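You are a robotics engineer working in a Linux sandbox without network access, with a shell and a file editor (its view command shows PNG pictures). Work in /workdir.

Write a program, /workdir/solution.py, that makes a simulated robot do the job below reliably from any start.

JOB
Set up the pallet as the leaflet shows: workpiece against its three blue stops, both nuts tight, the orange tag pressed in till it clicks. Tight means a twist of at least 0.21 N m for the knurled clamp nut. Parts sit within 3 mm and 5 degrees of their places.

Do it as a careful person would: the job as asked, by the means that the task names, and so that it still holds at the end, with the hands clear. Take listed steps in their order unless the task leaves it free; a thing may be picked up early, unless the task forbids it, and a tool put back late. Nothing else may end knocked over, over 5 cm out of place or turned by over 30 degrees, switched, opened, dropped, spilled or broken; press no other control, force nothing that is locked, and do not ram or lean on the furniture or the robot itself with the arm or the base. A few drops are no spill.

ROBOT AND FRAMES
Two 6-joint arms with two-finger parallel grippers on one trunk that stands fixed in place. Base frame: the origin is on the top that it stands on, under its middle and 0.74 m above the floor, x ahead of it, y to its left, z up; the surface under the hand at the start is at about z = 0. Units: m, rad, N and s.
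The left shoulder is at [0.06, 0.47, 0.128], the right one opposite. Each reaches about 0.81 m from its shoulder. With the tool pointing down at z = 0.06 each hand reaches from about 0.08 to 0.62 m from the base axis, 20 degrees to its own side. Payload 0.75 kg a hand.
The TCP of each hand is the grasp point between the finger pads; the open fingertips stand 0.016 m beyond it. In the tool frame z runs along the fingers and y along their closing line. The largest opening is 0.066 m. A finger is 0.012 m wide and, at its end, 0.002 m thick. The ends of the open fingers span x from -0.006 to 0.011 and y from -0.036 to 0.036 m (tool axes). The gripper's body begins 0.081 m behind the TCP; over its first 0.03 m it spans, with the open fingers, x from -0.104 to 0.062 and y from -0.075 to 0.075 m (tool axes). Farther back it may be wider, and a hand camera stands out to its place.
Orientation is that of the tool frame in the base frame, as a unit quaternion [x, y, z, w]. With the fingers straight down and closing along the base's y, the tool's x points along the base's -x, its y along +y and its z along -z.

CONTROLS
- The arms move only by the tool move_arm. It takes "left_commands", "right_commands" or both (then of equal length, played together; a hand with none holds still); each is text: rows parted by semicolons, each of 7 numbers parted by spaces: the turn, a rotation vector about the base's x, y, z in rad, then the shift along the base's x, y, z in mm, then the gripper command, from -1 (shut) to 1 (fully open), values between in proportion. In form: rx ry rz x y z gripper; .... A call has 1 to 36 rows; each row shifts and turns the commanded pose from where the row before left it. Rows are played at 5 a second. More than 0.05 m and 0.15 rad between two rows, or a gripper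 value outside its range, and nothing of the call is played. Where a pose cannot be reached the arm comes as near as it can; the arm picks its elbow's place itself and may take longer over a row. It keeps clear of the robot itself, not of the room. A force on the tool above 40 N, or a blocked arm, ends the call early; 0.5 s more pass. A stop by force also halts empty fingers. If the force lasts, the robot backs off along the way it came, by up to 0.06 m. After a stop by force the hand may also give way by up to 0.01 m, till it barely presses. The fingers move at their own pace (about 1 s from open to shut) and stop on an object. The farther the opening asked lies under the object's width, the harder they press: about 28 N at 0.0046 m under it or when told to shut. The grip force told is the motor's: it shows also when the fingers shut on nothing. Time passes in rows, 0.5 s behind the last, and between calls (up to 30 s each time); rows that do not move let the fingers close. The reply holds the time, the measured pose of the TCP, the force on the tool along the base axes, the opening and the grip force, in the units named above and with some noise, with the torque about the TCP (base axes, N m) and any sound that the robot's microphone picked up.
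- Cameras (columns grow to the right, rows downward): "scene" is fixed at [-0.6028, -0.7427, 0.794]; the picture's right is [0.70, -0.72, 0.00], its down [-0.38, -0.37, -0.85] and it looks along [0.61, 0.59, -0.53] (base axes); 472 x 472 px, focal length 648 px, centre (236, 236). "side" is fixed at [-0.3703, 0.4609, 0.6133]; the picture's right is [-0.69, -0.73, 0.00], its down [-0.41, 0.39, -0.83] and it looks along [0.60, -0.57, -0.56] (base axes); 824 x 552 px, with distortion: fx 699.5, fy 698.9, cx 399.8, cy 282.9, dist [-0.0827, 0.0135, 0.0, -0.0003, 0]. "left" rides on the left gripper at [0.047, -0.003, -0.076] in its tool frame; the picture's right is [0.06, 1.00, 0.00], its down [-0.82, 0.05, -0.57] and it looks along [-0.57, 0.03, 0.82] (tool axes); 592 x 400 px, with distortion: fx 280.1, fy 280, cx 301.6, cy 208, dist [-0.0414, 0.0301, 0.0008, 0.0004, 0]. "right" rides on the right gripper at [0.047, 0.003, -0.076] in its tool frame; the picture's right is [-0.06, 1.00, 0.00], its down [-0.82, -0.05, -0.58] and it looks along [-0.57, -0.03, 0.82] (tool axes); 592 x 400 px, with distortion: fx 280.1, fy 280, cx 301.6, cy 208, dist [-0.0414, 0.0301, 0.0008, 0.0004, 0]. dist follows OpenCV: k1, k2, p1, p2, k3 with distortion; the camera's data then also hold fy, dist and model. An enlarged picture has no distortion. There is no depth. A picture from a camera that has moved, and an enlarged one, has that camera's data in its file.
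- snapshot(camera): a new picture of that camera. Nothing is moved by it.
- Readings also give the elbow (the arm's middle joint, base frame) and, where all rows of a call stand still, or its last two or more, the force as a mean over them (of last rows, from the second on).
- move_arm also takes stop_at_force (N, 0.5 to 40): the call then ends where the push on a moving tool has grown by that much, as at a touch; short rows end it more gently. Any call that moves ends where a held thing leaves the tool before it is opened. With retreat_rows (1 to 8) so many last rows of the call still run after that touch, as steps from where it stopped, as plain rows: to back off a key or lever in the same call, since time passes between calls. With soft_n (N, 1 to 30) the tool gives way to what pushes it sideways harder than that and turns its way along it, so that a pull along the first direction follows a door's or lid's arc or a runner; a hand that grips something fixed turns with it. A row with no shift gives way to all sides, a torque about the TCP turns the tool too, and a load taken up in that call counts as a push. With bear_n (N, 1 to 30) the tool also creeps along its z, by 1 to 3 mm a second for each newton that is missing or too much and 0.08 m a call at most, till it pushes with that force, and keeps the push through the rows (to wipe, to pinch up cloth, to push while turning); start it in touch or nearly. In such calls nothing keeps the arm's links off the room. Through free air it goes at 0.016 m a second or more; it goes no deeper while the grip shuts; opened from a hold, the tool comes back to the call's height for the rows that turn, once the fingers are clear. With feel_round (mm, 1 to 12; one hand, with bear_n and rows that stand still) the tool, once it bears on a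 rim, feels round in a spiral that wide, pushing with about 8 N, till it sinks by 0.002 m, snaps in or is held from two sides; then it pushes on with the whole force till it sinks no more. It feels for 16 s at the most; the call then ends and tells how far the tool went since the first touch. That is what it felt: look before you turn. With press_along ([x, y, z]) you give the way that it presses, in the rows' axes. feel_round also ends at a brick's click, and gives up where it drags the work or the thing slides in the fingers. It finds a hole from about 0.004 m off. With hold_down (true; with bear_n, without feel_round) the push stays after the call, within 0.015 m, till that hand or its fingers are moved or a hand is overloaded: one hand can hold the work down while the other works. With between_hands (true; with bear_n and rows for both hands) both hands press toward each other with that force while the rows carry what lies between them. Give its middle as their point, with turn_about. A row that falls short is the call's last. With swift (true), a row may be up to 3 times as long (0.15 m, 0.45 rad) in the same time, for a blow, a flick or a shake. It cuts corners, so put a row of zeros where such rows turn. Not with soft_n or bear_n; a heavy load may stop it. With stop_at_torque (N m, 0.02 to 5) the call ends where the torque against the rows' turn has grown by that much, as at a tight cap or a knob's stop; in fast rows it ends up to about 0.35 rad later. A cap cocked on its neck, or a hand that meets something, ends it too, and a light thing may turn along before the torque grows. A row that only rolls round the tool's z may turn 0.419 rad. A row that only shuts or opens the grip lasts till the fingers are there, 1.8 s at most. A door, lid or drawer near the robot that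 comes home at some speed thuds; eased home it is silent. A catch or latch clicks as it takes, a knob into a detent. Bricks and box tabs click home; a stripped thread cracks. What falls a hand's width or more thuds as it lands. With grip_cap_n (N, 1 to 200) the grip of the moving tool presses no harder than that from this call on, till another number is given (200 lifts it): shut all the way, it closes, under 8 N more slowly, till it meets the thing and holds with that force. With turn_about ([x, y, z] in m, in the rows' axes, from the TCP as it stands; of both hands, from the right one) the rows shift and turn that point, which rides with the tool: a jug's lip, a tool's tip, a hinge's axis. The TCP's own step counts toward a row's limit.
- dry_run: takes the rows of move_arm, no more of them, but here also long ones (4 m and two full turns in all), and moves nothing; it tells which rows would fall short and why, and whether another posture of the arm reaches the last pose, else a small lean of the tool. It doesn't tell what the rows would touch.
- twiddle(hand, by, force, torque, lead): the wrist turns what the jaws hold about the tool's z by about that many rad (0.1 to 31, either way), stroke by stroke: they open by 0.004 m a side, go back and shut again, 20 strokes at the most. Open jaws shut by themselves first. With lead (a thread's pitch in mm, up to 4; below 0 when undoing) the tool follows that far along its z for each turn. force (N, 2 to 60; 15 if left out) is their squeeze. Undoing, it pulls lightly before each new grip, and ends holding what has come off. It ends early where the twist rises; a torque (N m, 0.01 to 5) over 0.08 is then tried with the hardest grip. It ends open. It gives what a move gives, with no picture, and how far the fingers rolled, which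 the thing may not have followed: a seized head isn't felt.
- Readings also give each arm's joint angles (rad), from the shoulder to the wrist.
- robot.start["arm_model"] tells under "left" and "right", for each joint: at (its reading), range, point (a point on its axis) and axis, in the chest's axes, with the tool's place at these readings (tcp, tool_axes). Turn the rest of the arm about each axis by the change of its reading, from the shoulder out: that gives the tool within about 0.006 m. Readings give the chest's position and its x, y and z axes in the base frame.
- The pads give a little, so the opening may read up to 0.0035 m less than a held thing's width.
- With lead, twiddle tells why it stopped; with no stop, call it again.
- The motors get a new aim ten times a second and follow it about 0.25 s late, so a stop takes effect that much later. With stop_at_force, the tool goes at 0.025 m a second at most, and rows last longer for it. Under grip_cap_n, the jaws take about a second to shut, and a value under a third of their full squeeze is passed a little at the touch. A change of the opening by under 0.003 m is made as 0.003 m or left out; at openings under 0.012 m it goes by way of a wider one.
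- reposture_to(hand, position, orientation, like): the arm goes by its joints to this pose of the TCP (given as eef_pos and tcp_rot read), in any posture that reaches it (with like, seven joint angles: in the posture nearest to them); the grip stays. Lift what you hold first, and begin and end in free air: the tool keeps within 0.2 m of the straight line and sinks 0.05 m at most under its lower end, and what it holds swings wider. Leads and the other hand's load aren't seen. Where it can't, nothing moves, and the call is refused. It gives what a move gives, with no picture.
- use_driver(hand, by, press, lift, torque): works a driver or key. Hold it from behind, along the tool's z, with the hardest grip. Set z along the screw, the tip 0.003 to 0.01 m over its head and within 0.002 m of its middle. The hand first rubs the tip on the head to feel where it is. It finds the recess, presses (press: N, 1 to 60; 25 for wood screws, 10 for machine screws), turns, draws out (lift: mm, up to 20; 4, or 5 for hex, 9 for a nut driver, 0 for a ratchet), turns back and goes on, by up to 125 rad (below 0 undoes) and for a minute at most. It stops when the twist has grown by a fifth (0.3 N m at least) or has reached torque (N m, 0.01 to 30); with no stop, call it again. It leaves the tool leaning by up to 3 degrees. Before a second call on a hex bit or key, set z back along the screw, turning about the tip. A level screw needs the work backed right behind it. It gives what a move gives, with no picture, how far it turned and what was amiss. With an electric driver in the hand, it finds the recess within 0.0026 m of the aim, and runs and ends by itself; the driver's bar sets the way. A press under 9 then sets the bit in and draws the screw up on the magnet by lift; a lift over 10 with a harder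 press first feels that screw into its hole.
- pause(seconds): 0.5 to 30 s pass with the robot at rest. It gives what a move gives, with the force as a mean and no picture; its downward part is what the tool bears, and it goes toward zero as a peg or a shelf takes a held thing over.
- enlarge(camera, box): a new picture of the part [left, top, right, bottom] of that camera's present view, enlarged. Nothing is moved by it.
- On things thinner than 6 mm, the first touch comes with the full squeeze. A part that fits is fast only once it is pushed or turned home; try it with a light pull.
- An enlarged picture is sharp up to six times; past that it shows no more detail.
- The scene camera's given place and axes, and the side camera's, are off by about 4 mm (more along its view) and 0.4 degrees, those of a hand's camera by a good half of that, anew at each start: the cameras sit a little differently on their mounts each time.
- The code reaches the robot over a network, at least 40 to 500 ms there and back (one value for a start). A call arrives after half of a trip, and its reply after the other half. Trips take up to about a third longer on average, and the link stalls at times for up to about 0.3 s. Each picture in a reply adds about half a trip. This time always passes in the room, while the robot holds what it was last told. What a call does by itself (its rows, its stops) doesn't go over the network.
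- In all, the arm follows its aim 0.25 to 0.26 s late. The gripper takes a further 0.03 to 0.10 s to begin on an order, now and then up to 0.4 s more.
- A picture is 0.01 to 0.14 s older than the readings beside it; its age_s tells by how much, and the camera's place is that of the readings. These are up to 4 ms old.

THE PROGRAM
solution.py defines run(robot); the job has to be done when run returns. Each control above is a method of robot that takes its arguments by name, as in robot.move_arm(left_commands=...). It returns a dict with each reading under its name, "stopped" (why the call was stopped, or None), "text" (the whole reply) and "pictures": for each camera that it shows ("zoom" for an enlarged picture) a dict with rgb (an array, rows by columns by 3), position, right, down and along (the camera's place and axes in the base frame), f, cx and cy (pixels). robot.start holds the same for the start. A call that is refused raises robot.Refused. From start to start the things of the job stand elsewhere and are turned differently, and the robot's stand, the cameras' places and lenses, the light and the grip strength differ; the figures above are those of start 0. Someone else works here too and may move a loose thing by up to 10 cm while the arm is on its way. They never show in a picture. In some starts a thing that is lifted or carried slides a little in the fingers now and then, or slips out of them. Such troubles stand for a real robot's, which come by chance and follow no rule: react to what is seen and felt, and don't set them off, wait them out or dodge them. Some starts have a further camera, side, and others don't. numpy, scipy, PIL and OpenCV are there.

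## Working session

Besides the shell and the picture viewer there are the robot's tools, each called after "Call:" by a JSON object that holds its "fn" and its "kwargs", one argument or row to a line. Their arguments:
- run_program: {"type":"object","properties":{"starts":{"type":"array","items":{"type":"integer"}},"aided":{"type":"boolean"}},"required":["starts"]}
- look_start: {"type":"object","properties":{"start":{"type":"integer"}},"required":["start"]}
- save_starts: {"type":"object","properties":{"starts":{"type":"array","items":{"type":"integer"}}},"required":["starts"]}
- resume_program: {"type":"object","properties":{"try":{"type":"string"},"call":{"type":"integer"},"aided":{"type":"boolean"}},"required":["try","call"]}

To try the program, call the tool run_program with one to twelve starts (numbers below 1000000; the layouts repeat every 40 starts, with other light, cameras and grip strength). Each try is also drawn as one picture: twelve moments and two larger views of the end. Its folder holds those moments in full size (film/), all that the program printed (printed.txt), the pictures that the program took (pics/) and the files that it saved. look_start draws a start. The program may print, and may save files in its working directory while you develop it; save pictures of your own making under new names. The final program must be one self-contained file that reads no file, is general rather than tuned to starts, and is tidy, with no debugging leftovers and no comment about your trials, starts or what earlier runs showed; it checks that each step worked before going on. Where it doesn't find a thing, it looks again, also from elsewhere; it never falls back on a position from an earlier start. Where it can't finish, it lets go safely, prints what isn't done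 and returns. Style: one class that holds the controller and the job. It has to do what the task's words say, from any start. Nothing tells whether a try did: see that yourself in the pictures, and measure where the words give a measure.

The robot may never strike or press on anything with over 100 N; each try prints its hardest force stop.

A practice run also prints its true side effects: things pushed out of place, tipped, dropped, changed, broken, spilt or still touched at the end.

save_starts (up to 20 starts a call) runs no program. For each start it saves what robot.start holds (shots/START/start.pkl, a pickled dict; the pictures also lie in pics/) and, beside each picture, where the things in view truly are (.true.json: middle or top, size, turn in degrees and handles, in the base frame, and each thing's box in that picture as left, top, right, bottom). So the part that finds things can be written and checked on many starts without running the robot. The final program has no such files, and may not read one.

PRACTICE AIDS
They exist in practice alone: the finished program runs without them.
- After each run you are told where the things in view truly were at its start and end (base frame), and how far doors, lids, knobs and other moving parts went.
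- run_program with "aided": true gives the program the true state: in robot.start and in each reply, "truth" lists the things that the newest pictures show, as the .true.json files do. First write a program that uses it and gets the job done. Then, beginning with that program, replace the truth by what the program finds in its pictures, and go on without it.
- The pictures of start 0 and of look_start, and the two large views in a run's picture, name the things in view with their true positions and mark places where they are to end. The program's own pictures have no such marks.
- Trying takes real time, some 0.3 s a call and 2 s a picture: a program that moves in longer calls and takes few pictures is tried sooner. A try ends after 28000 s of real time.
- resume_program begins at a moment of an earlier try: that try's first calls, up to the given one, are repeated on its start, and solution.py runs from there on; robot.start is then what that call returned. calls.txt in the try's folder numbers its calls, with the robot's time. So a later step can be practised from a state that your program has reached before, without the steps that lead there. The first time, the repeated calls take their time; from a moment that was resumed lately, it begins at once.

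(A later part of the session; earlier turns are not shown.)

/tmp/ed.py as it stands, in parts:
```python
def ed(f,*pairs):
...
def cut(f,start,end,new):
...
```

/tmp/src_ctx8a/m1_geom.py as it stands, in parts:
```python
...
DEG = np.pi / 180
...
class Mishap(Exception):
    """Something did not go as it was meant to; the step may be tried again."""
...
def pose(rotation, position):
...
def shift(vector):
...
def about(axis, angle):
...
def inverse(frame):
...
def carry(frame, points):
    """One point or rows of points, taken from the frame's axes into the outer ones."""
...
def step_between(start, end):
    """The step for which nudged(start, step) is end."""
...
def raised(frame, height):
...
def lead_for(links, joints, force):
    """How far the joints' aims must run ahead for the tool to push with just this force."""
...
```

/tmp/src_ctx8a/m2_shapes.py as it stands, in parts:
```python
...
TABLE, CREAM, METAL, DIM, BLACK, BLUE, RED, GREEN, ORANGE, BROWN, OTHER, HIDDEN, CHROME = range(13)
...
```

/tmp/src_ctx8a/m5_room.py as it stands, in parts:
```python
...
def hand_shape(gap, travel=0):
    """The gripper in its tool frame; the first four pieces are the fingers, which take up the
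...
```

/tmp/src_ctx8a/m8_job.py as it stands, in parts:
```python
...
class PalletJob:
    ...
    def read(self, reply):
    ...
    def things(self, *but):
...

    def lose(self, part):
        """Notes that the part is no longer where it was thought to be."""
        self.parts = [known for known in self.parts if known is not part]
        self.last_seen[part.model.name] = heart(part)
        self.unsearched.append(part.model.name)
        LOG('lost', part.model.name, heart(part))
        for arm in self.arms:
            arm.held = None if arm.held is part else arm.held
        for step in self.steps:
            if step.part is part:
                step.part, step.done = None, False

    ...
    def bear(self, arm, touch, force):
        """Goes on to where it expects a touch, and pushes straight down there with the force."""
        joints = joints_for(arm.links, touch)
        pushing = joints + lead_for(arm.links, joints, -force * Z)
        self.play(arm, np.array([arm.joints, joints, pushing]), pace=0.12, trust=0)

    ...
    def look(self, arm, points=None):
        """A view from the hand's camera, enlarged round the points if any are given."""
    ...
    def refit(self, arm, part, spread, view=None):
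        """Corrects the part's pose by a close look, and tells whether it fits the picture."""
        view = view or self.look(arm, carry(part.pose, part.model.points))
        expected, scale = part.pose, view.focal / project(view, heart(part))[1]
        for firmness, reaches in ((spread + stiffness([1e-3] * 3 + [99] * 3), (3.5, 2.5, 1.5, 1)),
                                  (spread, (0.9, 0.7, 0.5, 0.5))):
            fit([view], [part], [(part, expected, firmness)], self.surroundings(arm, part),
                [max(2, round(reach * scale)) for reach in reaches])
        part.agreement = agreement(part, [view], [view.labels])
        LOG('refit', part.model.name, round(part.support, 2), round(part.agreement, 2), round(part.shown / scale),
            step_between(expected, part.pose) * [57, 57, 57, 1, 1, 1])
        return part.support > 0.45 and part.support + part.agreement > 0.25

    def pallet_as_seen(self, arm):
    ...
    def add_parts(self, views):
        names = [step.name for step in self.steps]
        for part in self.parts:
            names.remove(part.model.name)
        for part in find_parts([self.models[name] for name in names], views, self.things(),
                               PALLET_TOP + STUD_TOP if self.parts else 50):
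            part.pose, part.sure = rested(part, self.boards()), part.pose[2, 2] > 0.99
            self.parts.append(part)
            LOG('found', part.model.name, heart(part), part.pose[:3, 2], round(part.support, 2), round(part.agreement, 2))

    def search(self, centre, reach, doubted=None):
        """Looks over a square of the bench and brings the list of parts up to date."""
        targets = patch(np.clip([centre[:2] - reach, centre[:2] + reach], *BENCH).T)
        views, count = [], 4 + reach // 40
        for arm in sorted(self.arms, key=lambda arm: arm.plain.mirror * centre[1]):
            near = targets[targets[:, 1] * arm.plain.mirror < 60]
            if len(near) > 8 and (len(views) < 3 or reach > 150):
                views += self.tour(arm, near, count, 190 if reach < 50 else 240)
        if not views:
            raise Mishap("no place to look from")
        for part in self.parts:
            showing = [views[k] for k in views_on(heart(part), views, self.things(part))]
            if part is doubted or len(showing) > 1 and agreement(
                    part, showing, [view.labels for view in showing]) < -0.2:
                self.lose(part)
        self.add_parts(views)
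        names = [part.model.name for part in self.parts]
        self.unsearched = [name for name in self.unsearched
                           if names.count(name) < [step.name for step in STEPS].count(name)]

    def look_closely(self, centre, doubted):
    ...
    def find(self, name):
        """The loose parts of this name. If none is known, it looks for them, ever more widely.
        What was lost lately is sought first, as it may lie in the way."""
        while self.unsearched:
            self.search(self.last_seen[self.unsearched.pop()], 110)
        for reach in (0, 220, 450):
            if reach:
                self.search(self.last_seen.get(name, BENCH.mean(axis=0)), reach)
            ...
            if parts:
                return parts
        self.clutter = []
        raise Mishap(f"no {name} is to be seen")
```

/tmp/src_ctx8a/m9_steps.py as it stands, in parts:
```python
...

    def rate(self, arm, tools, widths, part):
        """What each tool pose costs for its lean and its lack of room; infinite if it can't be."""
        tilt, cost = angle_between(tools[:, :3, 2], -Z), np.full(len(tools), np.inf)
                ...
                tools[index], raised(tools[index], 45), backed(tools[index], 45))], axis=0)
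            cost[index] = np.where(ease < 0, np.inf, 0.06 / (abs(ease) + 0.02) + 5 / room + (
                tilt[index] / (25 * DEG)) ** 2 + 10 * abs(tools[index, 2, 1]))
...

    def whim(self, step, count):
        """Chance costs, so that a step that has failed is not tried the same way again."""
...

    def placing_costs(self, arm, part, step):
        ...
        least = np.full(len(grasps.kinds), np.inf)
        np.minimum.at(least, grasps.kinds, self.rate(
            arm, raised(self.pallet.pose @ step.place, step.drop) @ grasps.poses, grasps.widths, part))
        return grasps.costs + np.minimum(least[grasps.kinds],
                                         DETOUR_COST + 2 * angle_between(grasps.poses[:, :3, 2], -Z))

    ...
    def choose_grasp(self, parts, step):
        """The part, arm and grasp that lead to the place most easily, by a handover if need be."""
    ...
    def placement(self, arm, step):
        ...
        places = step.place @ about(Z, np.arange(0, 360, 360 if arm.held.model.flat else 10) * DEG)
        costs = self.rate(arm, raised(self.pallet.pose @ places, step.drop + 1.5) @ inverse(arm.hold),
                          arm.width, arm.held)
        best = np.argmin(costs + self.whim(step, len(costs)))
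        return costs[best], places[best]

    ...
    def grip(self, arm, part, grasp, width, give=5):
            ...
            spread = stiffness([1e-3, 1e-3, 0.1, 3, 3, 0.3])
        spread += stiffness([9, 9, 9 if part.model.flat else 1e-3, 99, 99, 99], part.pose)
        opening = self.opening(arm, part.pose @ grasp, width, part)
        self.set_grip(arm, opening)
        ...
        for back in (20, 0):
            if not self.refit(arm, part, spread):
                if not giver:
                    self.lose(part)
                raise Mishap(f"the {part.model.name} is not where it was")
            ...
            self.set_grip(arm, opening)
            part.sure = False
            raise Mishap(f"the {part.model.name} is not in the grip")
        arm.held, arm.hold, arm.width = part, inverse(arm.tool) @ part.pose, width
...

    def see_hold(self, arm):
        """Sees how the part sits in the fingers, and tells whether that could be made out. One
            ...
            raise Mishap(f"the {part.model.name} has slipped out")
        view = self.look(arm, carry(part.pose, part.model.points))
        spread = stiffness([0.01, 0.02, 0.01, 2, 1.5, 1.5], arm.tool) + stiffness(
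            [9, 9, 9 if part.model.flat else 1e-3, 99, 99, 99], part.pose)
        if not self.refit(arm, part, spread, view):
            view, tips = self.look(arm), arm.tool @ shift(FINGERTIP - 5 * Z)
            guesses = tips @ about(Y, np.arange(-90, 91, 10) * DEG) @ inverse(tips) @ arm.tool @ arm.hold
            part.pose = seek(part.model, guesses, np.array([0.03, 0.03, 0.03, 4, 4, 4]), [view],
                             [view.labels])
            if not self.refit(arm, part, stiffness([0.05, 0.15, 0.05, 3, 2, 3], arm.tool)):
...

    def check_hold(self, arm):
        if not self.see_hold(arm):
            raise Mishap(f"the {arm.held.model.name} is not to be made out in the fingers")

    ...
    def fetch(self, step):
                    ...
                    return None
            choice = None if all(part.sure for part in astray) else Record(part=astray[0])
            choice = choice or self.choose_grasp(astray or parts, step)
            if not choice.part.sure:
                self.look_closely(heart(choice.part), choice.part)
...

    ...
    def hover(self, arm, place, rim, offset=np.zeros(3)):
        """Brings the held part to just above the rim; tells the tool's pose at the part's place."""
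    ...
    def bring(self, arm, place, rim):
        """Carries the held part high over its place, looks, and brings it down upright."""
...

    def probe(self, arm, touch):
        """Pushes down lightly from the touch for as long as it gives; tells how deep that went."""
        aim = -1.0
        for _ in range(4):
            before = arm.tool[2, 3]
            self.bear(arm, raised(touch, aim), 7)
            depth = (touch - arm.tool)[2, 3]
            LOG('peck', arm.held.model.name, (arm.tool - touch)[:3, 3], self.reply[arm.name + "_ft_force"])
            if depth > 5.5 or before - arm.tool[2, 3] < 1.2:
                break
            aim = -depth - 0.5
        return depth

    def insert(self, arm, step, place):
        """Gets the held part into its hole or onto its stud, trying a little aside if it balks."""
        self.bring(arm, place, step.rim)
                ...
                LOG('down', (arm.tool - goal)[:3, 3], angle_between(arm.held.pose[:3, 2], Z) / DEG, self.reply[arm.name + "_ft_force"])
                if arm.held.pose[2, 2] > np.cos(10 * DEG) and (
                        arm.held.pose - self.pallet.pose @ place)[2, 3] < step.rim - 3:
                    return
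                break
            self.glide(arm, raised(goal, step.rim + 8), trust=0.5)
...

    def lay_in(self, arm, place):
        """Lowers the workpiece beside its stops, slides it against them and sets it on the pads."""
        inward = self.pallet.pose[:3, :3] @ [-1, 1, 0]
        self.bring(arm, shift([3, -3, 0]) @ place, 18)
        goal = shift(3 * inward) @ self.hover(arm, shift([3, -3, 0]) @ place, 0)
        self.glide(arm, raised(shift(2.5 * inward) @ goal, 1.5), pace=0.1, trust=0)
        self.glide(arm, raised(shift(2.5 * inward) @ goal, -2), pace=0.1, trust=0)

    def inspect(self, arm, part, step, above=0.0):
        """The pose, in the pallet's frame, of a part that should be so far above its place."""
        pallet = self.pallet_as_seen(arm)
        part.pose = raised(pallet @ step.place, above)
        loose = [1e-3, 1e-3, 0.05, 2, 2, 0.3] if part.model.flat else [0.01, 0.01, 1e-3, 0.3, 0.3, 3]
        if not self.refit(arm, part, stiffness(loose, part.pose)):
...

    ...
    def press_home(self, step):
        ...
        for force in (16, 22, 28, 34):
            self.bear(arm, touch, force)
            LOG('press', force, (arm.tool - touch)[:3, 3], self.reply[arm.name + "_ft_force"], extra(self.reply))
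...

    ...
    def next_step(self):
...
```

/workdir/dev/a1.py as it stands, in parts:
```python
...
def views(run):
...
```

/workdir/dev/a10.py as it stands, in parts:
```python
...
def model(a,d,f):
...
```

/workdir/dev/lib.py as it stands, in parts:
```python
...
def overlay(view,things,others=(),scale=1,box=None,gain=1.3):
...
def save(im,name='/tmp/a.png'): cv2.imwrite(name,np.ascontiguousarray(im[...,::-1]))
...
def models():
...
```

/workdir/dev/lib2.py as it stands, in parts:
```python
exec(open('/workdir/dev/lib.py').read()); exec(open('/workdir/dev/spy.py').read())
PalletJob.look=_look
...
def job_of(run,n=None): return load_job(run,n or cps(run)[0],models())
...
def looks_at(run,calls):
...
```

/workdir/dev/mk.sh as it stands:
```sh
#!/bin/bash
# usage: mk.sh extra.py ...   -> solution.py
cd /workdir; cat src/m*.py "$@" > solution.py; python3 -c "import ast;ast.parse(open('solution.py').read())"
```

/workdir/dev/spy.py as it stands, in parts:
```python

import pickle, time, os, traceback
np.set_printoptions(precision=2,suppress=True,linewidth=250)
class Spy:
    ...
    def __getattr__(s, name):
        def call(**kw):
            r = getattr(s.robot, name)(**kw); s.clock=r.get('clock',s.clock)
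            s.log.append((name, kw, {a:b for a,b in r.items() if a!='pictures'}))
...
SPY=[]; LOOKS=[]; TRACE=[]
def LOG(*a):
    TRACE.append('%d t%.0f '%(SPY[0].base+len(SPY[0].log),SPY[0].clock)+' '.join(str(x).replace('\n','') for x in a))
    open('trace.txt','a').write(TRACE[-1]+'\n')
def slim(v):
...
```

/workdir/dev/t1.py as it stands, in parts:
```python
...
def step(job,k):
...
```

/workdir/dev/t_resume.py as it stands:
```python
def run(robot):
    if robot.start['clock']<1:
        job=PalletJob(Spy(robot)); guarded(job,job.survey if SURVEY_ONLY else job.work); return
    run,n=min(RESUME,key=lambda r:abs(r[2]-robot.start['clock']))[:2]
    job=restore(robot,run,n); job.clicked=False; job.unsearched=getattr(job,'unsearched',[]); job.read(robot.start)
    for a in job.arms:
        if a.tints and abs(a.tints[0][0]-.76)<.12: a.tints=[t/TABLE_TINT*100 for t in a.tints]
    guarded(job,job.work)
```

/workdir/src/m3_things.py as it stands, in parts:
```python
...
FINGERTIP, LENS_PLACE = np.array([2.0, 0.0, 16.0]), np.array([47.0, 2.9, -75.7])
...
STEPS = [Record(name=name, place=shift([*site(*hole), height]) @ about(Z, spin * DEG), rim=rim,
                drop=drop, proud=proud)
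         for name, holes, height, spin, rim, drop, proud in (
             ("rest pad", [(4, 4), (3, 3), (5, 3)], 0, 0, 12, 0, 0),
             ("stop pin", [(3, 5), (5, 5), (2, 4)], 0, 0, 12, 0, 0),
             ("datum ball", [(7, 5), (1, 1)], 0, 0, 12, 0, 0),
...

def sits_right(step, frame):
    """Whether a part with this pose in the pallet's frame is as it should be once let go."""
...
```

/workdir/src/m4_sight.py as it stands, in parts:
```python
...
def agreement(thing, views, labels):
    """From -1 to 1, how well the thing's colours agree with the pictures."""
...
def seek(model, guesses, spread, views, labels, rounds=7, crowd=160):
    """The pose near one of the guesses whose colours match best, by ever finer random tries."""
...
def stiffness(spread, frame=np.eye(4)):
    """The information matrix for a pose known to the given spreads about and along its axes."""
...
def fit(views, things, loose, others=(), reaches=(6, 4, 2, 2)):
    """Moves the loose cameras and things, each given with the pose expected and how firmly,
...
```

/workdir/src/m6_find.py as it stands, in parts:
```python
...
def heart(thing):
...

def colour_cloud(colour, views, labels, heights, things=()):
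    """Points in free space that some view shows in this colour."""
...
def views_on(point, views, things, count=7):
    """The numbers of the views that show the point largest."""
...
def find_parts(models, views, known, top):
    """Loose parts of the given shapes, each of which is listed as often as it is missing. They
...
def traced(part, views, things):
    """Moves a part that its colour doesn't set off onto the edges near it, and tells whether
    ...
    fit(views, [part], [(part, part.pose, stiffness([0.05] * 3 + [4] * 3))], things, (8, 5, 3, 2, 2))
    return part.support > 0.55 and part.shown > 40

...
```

```bash
cd /workdir; python3 - <<'E'
exec(open('dev/ed.py').read())
ed('m6_find.py','part.support > 0.55 and','part.support > 0.5 and')
ed('m8_job.py',
'''    def lose(self, part):''','''    def missing(self):
        """The names of the parts that are nowhere known, each as often as it lacks."""
        names = [step.name for step in self.steps]
        for part in self.parts:
            names.remove(part.model.name)
        return names

    def lose(self, part):''',
'''        self.unsearched.append(part.model.name)
''','''        self.unsearched.append(part)
''',
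'''        """Goes on to where it expects a touch, and pushes straight down there with the force."""''',
'''        """Goes on to where it expects a touch, and pushes there with just this force."""''',
'lead_for(arm.links, joints, -force * Z)','lead_for(arm.links, joints, force)',
'''        """Corrects the part's pose by a close look, and tells whether it fits the picture."""''',
'''        """Corrects the part's pose by a close look, and tells whether it fits the picture.
        Bare metal shows less of its outline than the rest."""''',
'''        return part.support > 0.45 and part.support + part.agreement > 0.25
''','''        fits = part.support > max(0.35 if part.model.colour == METAL else 0.45, 0.25 - part.agreement)
        part.pose = part.pose if fits else expected
        return fits
''',
'''        names = [step.name for step in self.steps]
        for part in self.parts:
            names.remove(part.model.name)
        for part in find_parts([self.models[name] for name in names], views, self.things(),''',
'''        for part in find_parts([self.models[name] for name in self.missing()], views, self.things(),''',
'''            showing = [views[k] for k in views_on(heart(part), views, self.things(part))]
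            if part is doubted or len(showing) > 1 and agreement(
                    part, showing, [view.labels for view in showing]) < -0.2:
                self.lose(part)
        self.add_parts(views)
        names = [part.model.name for part in self.parts]
        self.unsearched = [name for name in self.unsearched
                           if names.count(name) < [step.name for step in STEPS].count(name)]
''','''            others = self.things(part)
            showing = [views[k] for k in views_on(heart(part), views, others)]
            amiss = len(showing) > 1 and agreement(part, showing, [v.labels for v in showing]) < -0.2
            if part is doubted or amiss and not traced(part, views, others):
                self.lose(part)
        self.add_parts(views)
        if doubted and doubted.model.name in self.missing() and traced(doubted, views, self.things()):
            LOG('traced', doubted.model.name, heart(doubted), doubted.support)
            self.parts.append(doubted)
            self.unsearched = [part for part in self.unsearched if part is not doubted]
        self.unsearched = [part for part in self.unsearched if part.model.name in self.missing()]
''',
'''            self.search(self.last_seen[self.unsearched.pop()], 110)
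''','''            lost = self.unsearched.pop()
            self.search(heart(lost), 110, lost)
''',
'''        self.clutter = []
        raise Mishap(f"no {name} is to be seen")''','''        self.clutter = []
        self.next_step().tries += 3
        raise Mishap(f"no {name} is to be seen")''')
ed('m3_things.py','''def sits_right(step, frame):''','''BESIDE_STOPS = np.array([2.0, -3.0, 0.0])  # where the workpiece is lowered, from its place


def sits_right(step, frame):''')
ed('m9_steps.py',
'''    def rate(self, arm, tools, widths, part):
        """What each tool pose costs for its lean and its lack of room; infinite if it can't be."""''',
'''    def rate(self, arm, tools, widths, part, spare=0.0):
        """What each tool pose costs for its lean and its lack of room; infinite if it can't be,
        or if the arm has less leeway than is to be spared."""''',
'np.where(ease < 0, np.inf, 0.06','np.where(ease < spare, np.inf, 0.06',
'''    def whim(self, step, count):''','''    def rate_places(self, arm, step, tools, widths, part, spare=0.0):
        """The same for tool poses in the pallet's frame with which a part is set in its place."""
        offsets = [step.drop * Z] + [BESIDE_STOPS] * (step.name == "workpiece")
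        return np.mean([self.rate(arm, self.pallet.pose @ shift(offset) @ tools, widths, part, spare)
                        for offset in offsets], axis=0)

    def whim(self, step, count):''',
'''        np.minimum.at(least, grasps.kinds, self.rate(
            arm, raised(self.pallet.pose @ step.place, step.drop) @ grasps.poses, grasps.widths, part))
''','''        np.minimum.at(least, grasps.kinds, self.rate_places(
            arm, step, step.place @ grasps.poses, grasps.widths, part, spare=0.1))
''',
'''        costs = self.rate(arm, raised(self.pallet.pose @ places, step.drop + 1.5) @ inverse(arm.hold),
                          arm.width, arm.held)
''','''        costs = self.rate_places(arm, step, raised(places, 1.5) @ inverse(arm.hold), arm.width, arm.held)
''',
'''            if not self.refit(arm, part, spread):
                if not giver:
''','''            view = self.look(arm, carry(part.pose, part.model.points))
            fits = self.refit(arm, part, spread, view)
            if giver and not fits:
                part.pose = seek(part.model, part.pose, np.repeat([0.05, 6], 3), [view], [view.labels])
                fits = self.refit(arm, part, spread, view)
            if not fits:
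                if not giver:
''',
'''            choice = None if all(part.sure for part in astray) else Record(part=astray[0])
            choice = choice or self.choose_grasp(astray or parts, step)
''','''            unsure = [Record(part=part) for part in astray if not part.sure]
            choice = unsure[0] if unsure else self.choose_grasp(astray or parts, step)
''',
'''                self.see_hold(arm)
                LOG('down\'''','''                self.weigh_hold(arm, arm.hold)
                LOG('down\'''',
'''                if arm.held.pose[2, 2] > np.cos(10 * DEG) and (
                        arm.held.pose - self.pallet.pose @ place)[2, 3] < step.rim - 3:
                    return
''','''                if arm.held.support > 0.3 and arm.held.pose[2, 2] > np.cos(12 * DEG) and (
                        arm.held.pose - self.pallet.pose @ place)[2, 3] < step.rim - 3:
                    return
''',
'''[0.01, 0.01, 1e-3, 0.3, 0.3, 3]''','''[0.01, 0.01, 1e-3, 0.1, 0.1, 3]''',
'''            part.sure = False
            raise Mishap(f"the {step.name} does not sit right")''','''            part.sure = step.name == "workpiece"
            raise Mishap(f"the {step.name} does not sit right")''',
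'self.bear(arm, touch, force)','self.bear(arm, touch, -force * Z)')
cut('m9_steps.py','    def see_hold(self, arm):','    def check_hold(self, arm):','''    def weigh_hold(self, arm, guess, view=None):
        """How well a hold near the guess fits the picture, or 0 if none does; and that hold."""
        part, arm.hold, arm.held.pose = arm.held, guess, arm.tool @ guess
        spread = stiffness([0.01, 0.02, 0.01, 0.5, 0.5, 0.5], arm.tool) + unspun(part)
        return self.refit(arm, part, spread, view) * part.support, inverse(arm.tool) @ part.pose

    def see_hold(self, arm):
        """Sees how the part sits in the fingers, and tells whether that could be made out. It is
        taken to have swung only if that fits clearly better."""
        part, hold, pivot = arm.held, arm.hold, shift(FINGERTIP - 5 * Z)
        if arm.gap < 5:
            self.lose(part)
            raise Mishap(f"the {part.model.name} has slipped out")
        view = self.look(arm, carry(part.pose, part.model.points))
        swings = pivot @ about(Y, sorted(np.arange(-90, 91, 10) * DEG, key=abs)) @ inverse(pivot) @ hold
        fits = [self.weigh_hold(arm, guess, view) for guess in swings[:5]]
        if max(support for support, _ in fits) < 0.6:
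            view = self.look(arm)
            found = seek(part.model, arm.tool @ swings, np.repeat([0.03, 4], 3), [view], [view.labels])
            fits.append(self.weigh_hold(arm, inverse(arm.tool) @ found))
        support, best = max(fits, key=lambda fit: fit[0] and fit[0] + 0.12 * (fit is fits[0]))
        arm.hold = best if support else hold
        part.pose = arm.tool @ arm.hold
        LOG('hold', arm.hold[:3, 3], arm.hold[:3, 2], np.array([fit[0] for fit in fits]))
        return support > 0

''')
ed('m9_steps.py','''        spread += stiffness([9, 9, 9 if part.model.flat else 1e-3, 99, 99, 99], part.pose)
''','''        spread += unspun(part)
''')
ed('m6_find.py','''def colour_cloud(''','''def unspun(part):
    """What keeps a fit from spinning a round part about its axis."""
    return stiffness([9, 9, 9 if part.model.flat else 1e-3, 99, 99, 99], part.pose)


def colour_cloud(''')
cut('m9_steps.py','    def probe(self, arm, touch):','    def insert(self','''    def probe(self, arm, touch):
        """Pushes down lightly from the touch for as long as it gives, and once harder if the part
        sticks after it has begun to go in. Tells how deep that went."""
        aim, force = -1.0, 7
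        for _ in range(5):
            before = arm.tool[2, 3]
            self.bear(arm, raised(touch, aim), -force * Z)
            depth, stuck = (touch - arm.tool)[2, 3], before - arm.tool[2, 3] < 1.2
            LOG('peck', arm.held.model.name, (arm.tool - touch)[:3, 3], self.reply[arm.name + "_ft_force"])
            if depth > 5.5 or stuck and (depth < 2.5 or force > 7):
                break
            aim, force = -depth - 0.5, force + 5 * stuck
        return depth

''')
cut('m9_steps.py','    def lay_in(self','    def inspect(self','''    def lay_in(self, arm, place):
        """Lowers the workpiece beside its stops, pushes it against them and sets it on the pads."""
        beside, push = shift(BESIDE_STOPS) @ place, self.pallet.pose[:3, :3] @ [-2.5, 3, 0]
        self.bring(arm, beside, 18)
        goal = shift(-self.pallet.pose[:3, :3] @ BESIDE_STOPS) @ self.hover(arm, beside, 0)
        for height, force in ((1.5, push), (-1, push - 3 * Z)):
            self.bear(arm, raised(goal, height), force)
            LOG('lay', (arm.tool - goal)[:3, 3] @ self.pallet.pose[:3, :3], self.reply[arm.name + "_ft_force"])
        self.bear(arm, arm.tool, -3 * Z)
        LOG('lay', (arm.tool - goal)[:3, 3] @ self.pallet.pose[:3, :3], self.reply[arm.name + "_ft_force"])

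''')
E
python3 - <<'E'
s=open('/workdir/dev/spy.py').read()
s=s.replace("            r = getattr(s.robot, name)(**kw);","            if s.clock>2700: raise OverflowError('dev time cap')\n            r = getattr(s.robot, name)(**kw);")
s=s.replace("job.unsearched=getattr(job,'unsearched',[]);","job.unsearched=[p for p in job.unsearched if not isinstance(p,str)];")
s=s.replace("def LOG(*a):\n","def LOG(*a):\n    if a[0]=='refit' and sys._getframe(2).f_code.co_name=='weigh_hold' and sys._getframe(3).f_code.co_name!='insert': return\n").replace("import pickle, time, os, traceback","import pickle, time, os, sys, traceback")
open('/workdir/dev/spy.py','w').write(s)
E
cat dev/plan.py; cat dev/sum.py
```

```text
exec(open('/workdir/dev/lib2.py').read())
def check(run):
    J=job_of(run); J.unsearched=[]; s=int(run.split('start')[1]); T=truth(s); out=[]
    names=[p.model.name for p in J.parts]
    miss={n:c-names.count(n) for n,c in COUNT.items() if c!=names.count(n)}
    errs=[]
    for p in J.parts:
        tt=[t for t in T if NAME.get(t['name'],t['name'])==p.model.name]
        if tt:
            c=carry(p.pose,p.model.centre); t=min(tt,key=lambda t:norm(np.array(t['centre'])*1000-c))
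            e=norm(np.array(t['centre'])*1000-c); tl=angle_between(p.pose[:3,2],Z)/DEG
            if e>5 or abs(tl-t['tilt'])>8: errs.append('%s e%.0f tilt %.0f/%.0f at %s'%(p.model.name,e,tl,t['tilt'],c.round()))
    print(run,'missing',miss,errs)
    for st in J.steps:
        P=[p for p in J.loose_parts() if p.model.name==st.name]
        if not P: continue
        try:
            c=J.choose_grasp(P,st); p=c.part
            tl=angle_between(p.pose[:3,2],Z)/DEG
            out.append('%s:%s%.0f%s'%(st.name.split()[-1],c.arm.name[0],c.cost,'' if tl<10 else '[T%.0f %d,%d]'%(tl,*heart(p)[:2])))
        except Mishap:
            p=P[0]; out.append('%s:NONE[T%.0f %d,%d,%d]'%(st.name,angle_between(p.pose[:3,2],Z)/DEG,*heart(p)))
        st.part=p; p.pose=J.pallet.pose@st.place
    print('   ',' '.join(out),flush=True)
if __name__=='__main__':
    for r in sys.argv[1:]: check(r)
import sys,glob,re
for d in sorted(glob.glob('/workdir/runs/%s_start*'%sys.argv[1]),key=lambda d:int(d.split('start')[1])):
    o=[]; pk=0
    try: L=open(d+'/trace.txt').read().split('\n')
    except Exception: continue
    for l in L:
        w=l.split()
        if len(w)<3: continue
        if w[2]=='handover': o.append('H')
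        elif w[2]=='putdown': o.append('D')
        elif w[2]=='peck': pk+=1
        elif w[2]=='lost': o.append('lost:'+w[3])
        elif w[2]=='further': o.append('{%s}'%' '.join(w[3:])[:40])
        elif w[2]=='CP' and len(w)>3 and w[3]=='mishap':
            t=' '.join(w[4:]); t='slip' if 'left the tool' in t else t[:60].replace('the ','')
            o.append('<%s %s>'%(w[0],t))
        elif w[2]=='CP' and len(w)>3 and w[3]=='done': o.append(w[-1][:4]+(str(pk) if pk else '')); pk=0
    print(d.split('start')[1]+':',' '.join(o),L[-2].split()[1] if len(L)>1 else '')
```

```bash
cd /workdir; (python3 dev/plan.py 035_start{0,1,3,6,8,9} 033_start{2,4,5} > /tmp/o1.txt 2>&1 & python3 dev/plan.py 035_start{11,12,13,14,15,23} 033_start{7,10,17,18,32} > /tmp/o2.txt 2>&1; wait; cat /tmp/o1.txt /tmp/o2.txt | grep -v "^[0-9]* t\|^lost" | cut -c1-260)
```

```text
035_start0 missing {} []
    pad:l5 pad:l6 pad:l6 pin:l2 pin:l2 pin:l3 ball:l4 ball:l5 post:l5 post:l6 workpiece:r4 strap:r6 strap:r7 washer:r5 washer:r5 nut:r3 nut:r3 tag:r5
035_start1 missing {} ['heel post e5 tilt 89/90 at [233. 291.   9.]']
    pad:l6 pad:l6 pad:l10 pin:l2 pin:l2 pin:l2 ball:l7 ball:l5 post:l2 post:l13[T89 233,289] workpiece:r4 strap:r5 strap:r6 washer:r5 washer:r6 nut:r3 nut:r4 tag:r5
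035_start3 missing {} ['stop pin e5 tilt 0/0 at [165. 259.  22.]', 'heel post e5 tilt 0/0 at [278. 139.  30.]', 'heel post e5 tilt 0/0 at [242. 180.  39.]', 'workpiece e5 tilt 0/0 at [ 258. -274.   25.]']
    pad:l6 pad:l6 pad:l9 pin:l2 pin:l4 pin:l6[T47 184,88] ball:l6 ball:l5 post:l2 post:l2 workpiece:r4 strap:r5 strap:r6 washer:r5 washer:r5 nut:r3 nut:r3 tag:r5
035_start6 missing {} []
    pad:l6 pad:l6 pad:l14[T180 287,57] pin:l2 pin:l2 pin:l2 ball:l7 ball:l5 post:l2 post:l4 workpiece:r4 strap:r6 strap:r6 washer:r5 washer:r9 nut:r3 nut:r3 tag:r5
035_start8 missing {} []
    pad:l6 pad:l16[T180 77,292] pad:l17[T90 107,78] pin:l2 pin:l2 pin:l2 ball:l7 ball:l5 post:l2 post:l3 workpiece:r4 strap:r6 strap:r6 washer:r5 washer:r5 nut:r3 nut:r3 tag:r4
035_start9 missing {} ['strap e8 tilt 0/0 at [ 127. -245.   19.]', 'strap e7 tilt 0/0 at [ 123. -284.   19.]', 'stop pin e8 tilt 0/0 at [190. 129.  31.]', 'stop pin e9 tilt 0/0 at [191. 255.  22.]', 'stop pin e9 tilt 0/0 at [189. 175.  31.]', 'rest pad e9 tilt
    pad:l5 pad:l6 pad:l7 pin:l2 pin:l2 pin:l3 ball:l4 ball:l6 post:l5 post:l6 workpiece:r4 strap:r5 strap:r7 washer:r5 washer:r6 nut:r3 nut:r4 tag:l8[T61 234,85]
033_start2 missing {} ['stop pin e5 tilt 90/90 at [240.  73.   8.]', 'stop pin e5 tilt 0/0 at [193. 130.  31.]', 'stop pin e5 tilt 0/0 at [193. 222.  31.]', 'rest pad e5 tilt 0/0 at [101. 176.  22.]', 'rest pad e5 tilt 0/0 at [101. 130.  22.]', 'rest pad e5 ti
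    pad:l6 pad:l6 pad:linf pin:l2 pin:l2 pin:l10[T90 239,66] ball:l7 ball:l5 post:l2 post:l13[T91 306,227] workpiece:r4 strap:r5 strap:r6 washer:r5 washer:r5 nut:r3 nut:r3 tag:r5
033_start4 missing {} []
    pad:l6 pad:l8 pad:l14[T180 24,120] pin:l2 pin:l2 pin:l21[T90 239,73] ball:l7 ball:l5 post:l3 post:l4 workpiece:r4 strap:r5 strap:r6 washer:r5 washer:r6 nut:r4 nut:r6[T56 181,-187] tag:r5
033_start5 missing {} []
    pad:l6 pad:l9 pad:l17[T92 45,145] pin:l2 pin:l2 pin:l2 ball:r5 ball:linf[T89 205,94] post:l2 post:l12[T90 308,227] workpiece:r4 strap:r5 strap:r6 washer:r5 washer:r5 nut:r3 nut:r4 tag:r5
035_start11 missing {} ['strap e6 tilt 0/0 at [ 144. -240.   19.]', 'strap e8 tilt 0/0 at [ 185. -324.   19.]', 'workpiece e7 tilt 0/0 at [ 243. -260.   25.]', 'washer e6 tilt 0/0 at [  75. -207.   24.]', 'washer e8 tilt 0/0 at [  74. -311.   24.]']
    pad:l6 pad:l8 pad:l14[T180 244,46] pin:l2 pin:l2 pin:l2 ball:l7 ball:l5 post:l2 post:l4 workpiece:r4 strap:r5 strap:r6 washer:r5 washer:r5 nut:r3 nut:r3 tag:r5
035_start12 missing {} []
    pad:l6 pad:l8 pad:l14[T178 29,176] pin:l2 pin:l2 pin:l10[T90 243,65] ball:l7 ball:l5 post:l2 post:l11[T91 308,205] workpiece:r4 strap:r6 strap:r6 washer:r5 washer:r5 nut:r3 nut:r3 tag:r5
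035_start13 missing {} ['strap e5 tilt 0/0 at [  95. -228.   19.]', 'strap e5 tilt 0/0 at [  98. -268.   19.]', 'workpiece e5 tilt 0/0 at [ 195. -242.   25.]', 'washer e6 tilt 0/0 at [  24. -201.   24.]', 'washer e6 tilt 0/0 at [  30. -305.   24.]']
    pad:l6 pad:l6 pad:l9 pin:l2 pin:l2 pin:l12[T89 250,71] ball:l6 ball:l4 post:l2 post:l3 workpiece:r4 strap:r6 strap:r6 washer:r5 washer:r5 nut:r3 nut:r3 tag:r5
035_start14 missing {} []
    pad:l6 pad:l6 pad:l8 pin:l2 pin:l2 pin:l3 ball:l4 ball:l5 post:r5 post:l6 workpiece:r4 strap:r5 strap:r6 washer:r5 washer:r5 nut:r3 nut:r7[T54 182,-189] tag:r5
035_start15 missing {} ['stop pin e7 tilt 0/0 at [285. 170.  22.]', 'stop pin e7 tilt 0/0 at [205. 174.  31.]', 'stop pin e7 tilt 0/0 at [204. 129.  31.]', 'rest pad e6 tilt 0/0 at [112. 130.  22.]', 'rest pad e7 tilt 0/0 at [113. 175.  22.]', 'rest pad e7 til
    pad:l6 pad:l6 pad:l8 pin:l2 pin:l2 pin:l2 ball:l7 ball:l6 post:l2 post:l3 workpiece:r4 strap:r5 strap:r6 washer:r5 washer:r6 nut:r3 nut:r4 tag:l15[T89 168,83]
035_start23 missing {} ['strap e6 tilt 0/0 at [ 160. -207.   19.]', 'strap e6 tilt 0/0 at [ 109. -284.   19.]', 'rest pad e5 tilt 178/180 at [248.  69.  13.]', 'datum ball e4 tilt 102/90 at [133. 275.   6.]', 'washer e7 tilt 0/0 at [  49. -204.   24.]', 'workp
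    pad:l6 pad:l7 pad:l15[T178 247,68] pin:l2 pin:l2 pin:l4 ball:l4 ball:l15[T102 132,270] post:r3 post:l5 workpiece:r4 strap:r5 strap:r6 washer:r5 washer:r5 nut:r3 nut:r4 tag:r5
033_start7 missing {} []
    pad:l6 pad:l14[T180 31,118] pad:l15[T178 33,224] pin:l2 pin:l2 pin:l15[T90 149,277] ball:l5 ball:l4 post:l2 post:l3 workpiece:r4 strap:r5 strap:r6 washer:r5 washer:r5 nut:r3 nut:r3 tag:r5
033_start10 missing {} []
    pad:l6 pad:l6 pad:l10 pin:l2 pin:l2 pin:l2 ball:l7 ball:l6 post:l2 post:l3 workpiece:r4 strap:r6 strap:r6 washer:r5 washer:r9 nut:r3 nut:r5 tag:r5
033_start17 missing {} []
    pad:l6 pad:l8 pad:linf[T89 102,82] pin:l2 pin:l4 pin:l13[T90 249,68] ball:l7 ball:l5 post:l2 post:l6 workpiece:r4 strap:r6 strap:r6 washer:r5 washer:r5 nut:r3 nut:r3 tag:r5
033_start18 missing {} []
    pad:l6 pad:l8 pad:l14[T71 15,119] pin:l2 pin:l10[T91 237,279] pin:r12[T89 254,76] ball:l5 ball:l4 post:l2 post:l3 workpiece:r4 strap:r5 strap:r6 washer:r5 washer:r5 nut:r3 nut:r12[T91 197,-166] tag:r5
033_start32 missing {} []
    pad:l6 pad:l6 pad:l8 pin:l2 pin:l3 pin:l7[T46 193,81] ball:l7 ball:l5 post:l2 post:l15[T90 243,61] workpiece:r4 strap:r6 strap:r6 washer:r5 washer:r9 nut:r3 nut:r4 tag:r5
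```

```bash
cd /workdir; cat > /tmp/c.py <<'E'
exec(open('/workdir/dev/lib2.py').read())
M=models(); run='035_start3'; J=job_of(run); ims=[]
for l in looks_at(run,[816,824,905,913]):
    v=l[1]; P=[p for n,p in l[2] if n=='tag'][0]
    others=[Record(model=M[n],pose=p) for n,p in l[2] if n in M and n!='tag']+[Record(model=hand_shape(9),pose=l[2][-1][1])]
    J.surroundings=lambda *a: others
    part=Record(model=M['tag'],pose=P); spread=stiffness([0.05,0.05,1e-3,4,4,4],P)+unspun(part)
    ok=J.refit(None,part,spread,v)
    if not ok:
        part.pose=seek(part.model,part.pose,np.repeat([0.05,6],3),[v],[v.labels]); ok=J.refit(None,part,spread,v)
    print(l[0],ok,step_between(P,part.pose)*[57,57,57,1,1,1])
    ims.append(overlay(v,[part],others)[::,100:500])
save(np.hstack(ims),'/tmp/o.png')
E
rm -f /tmp/o.png; python3 /tmp/c.py
```

```text
refit tag 0.14 0.28 183 [-0.18 -0.33  0.27  2.28 -0.76 -4.45]
refit tag 0.93 0.9 207 [-1.57  1.57 -1.72 -3.15  3.35 15.38]
816 True [-2.97  5.9   7.09  1.43 -7.35 -1.26]
refit tag 0.26 0.45 182 [-0.62 -0.18  2.54  0.56 -2.58 -1.51]
refit tag 0.92 0.91 214 [ 4.27 -2.35  2.29  8.38 19.78 11.93]
824 True [-5.5  -8.05 -0.45 -1.5  -6.82  3.31]
refit tag 0.11 -0.22 226 [-3.02  0.03  3.04  1.77 18.94 16.13]
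refit tag 0.91 0.9 194 [-6.25 -0.22  7.06  0.55  6.2   5.51]
905 True [ -9.01  -5.19   1.08  -0.66 -11.54   4.25]
refit tag 0.14 -0.07 192 [-1.91 -0.14 -0.69  1.26  0.39  2.49]
refit tag 0.63 0.85 205 [-4.99 -3.54 -0.3   0.57  3.89 16.07]
913 True [ -4.42   4.58   1.81   7.02 -10.77  -1.86]
```

View /tmp/o.png

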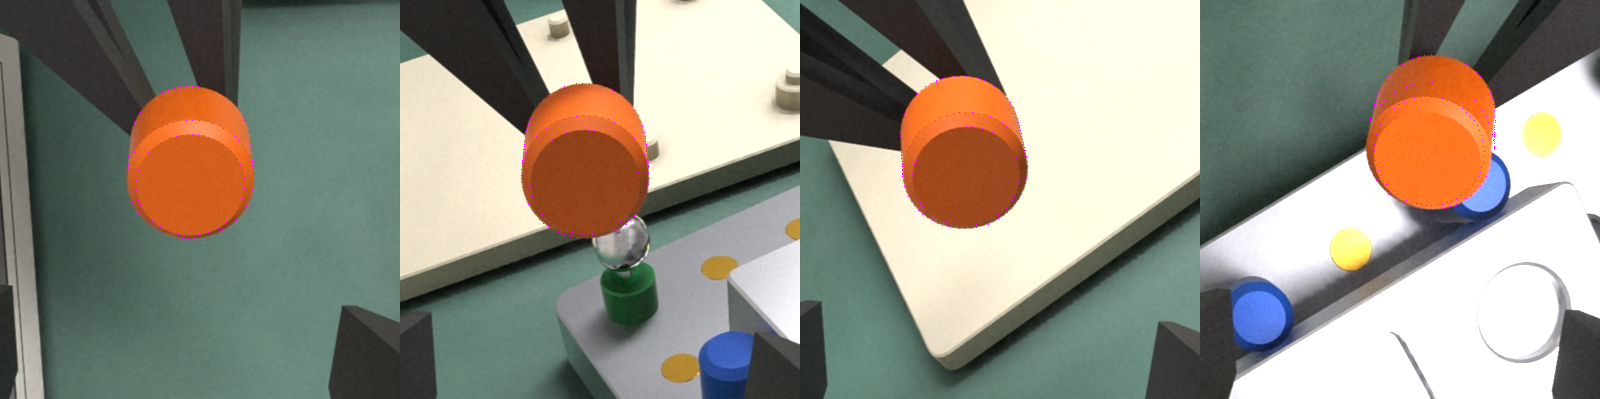

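```bash
cd /workdir; echo "SURVEY_ONLY=False; RESUME=[]" > /tmp/r.py; dev/mk.sh dev/spy.py /tmp/r.py dev/t_resume.py
python3 -m pyflakes solution.py 2>/dev/null | head; df -h /workdir | tail -1; du -sh runs
```

```text
/dev/vda        252G  7.2G   74G   9% /
5.6G	runs
```

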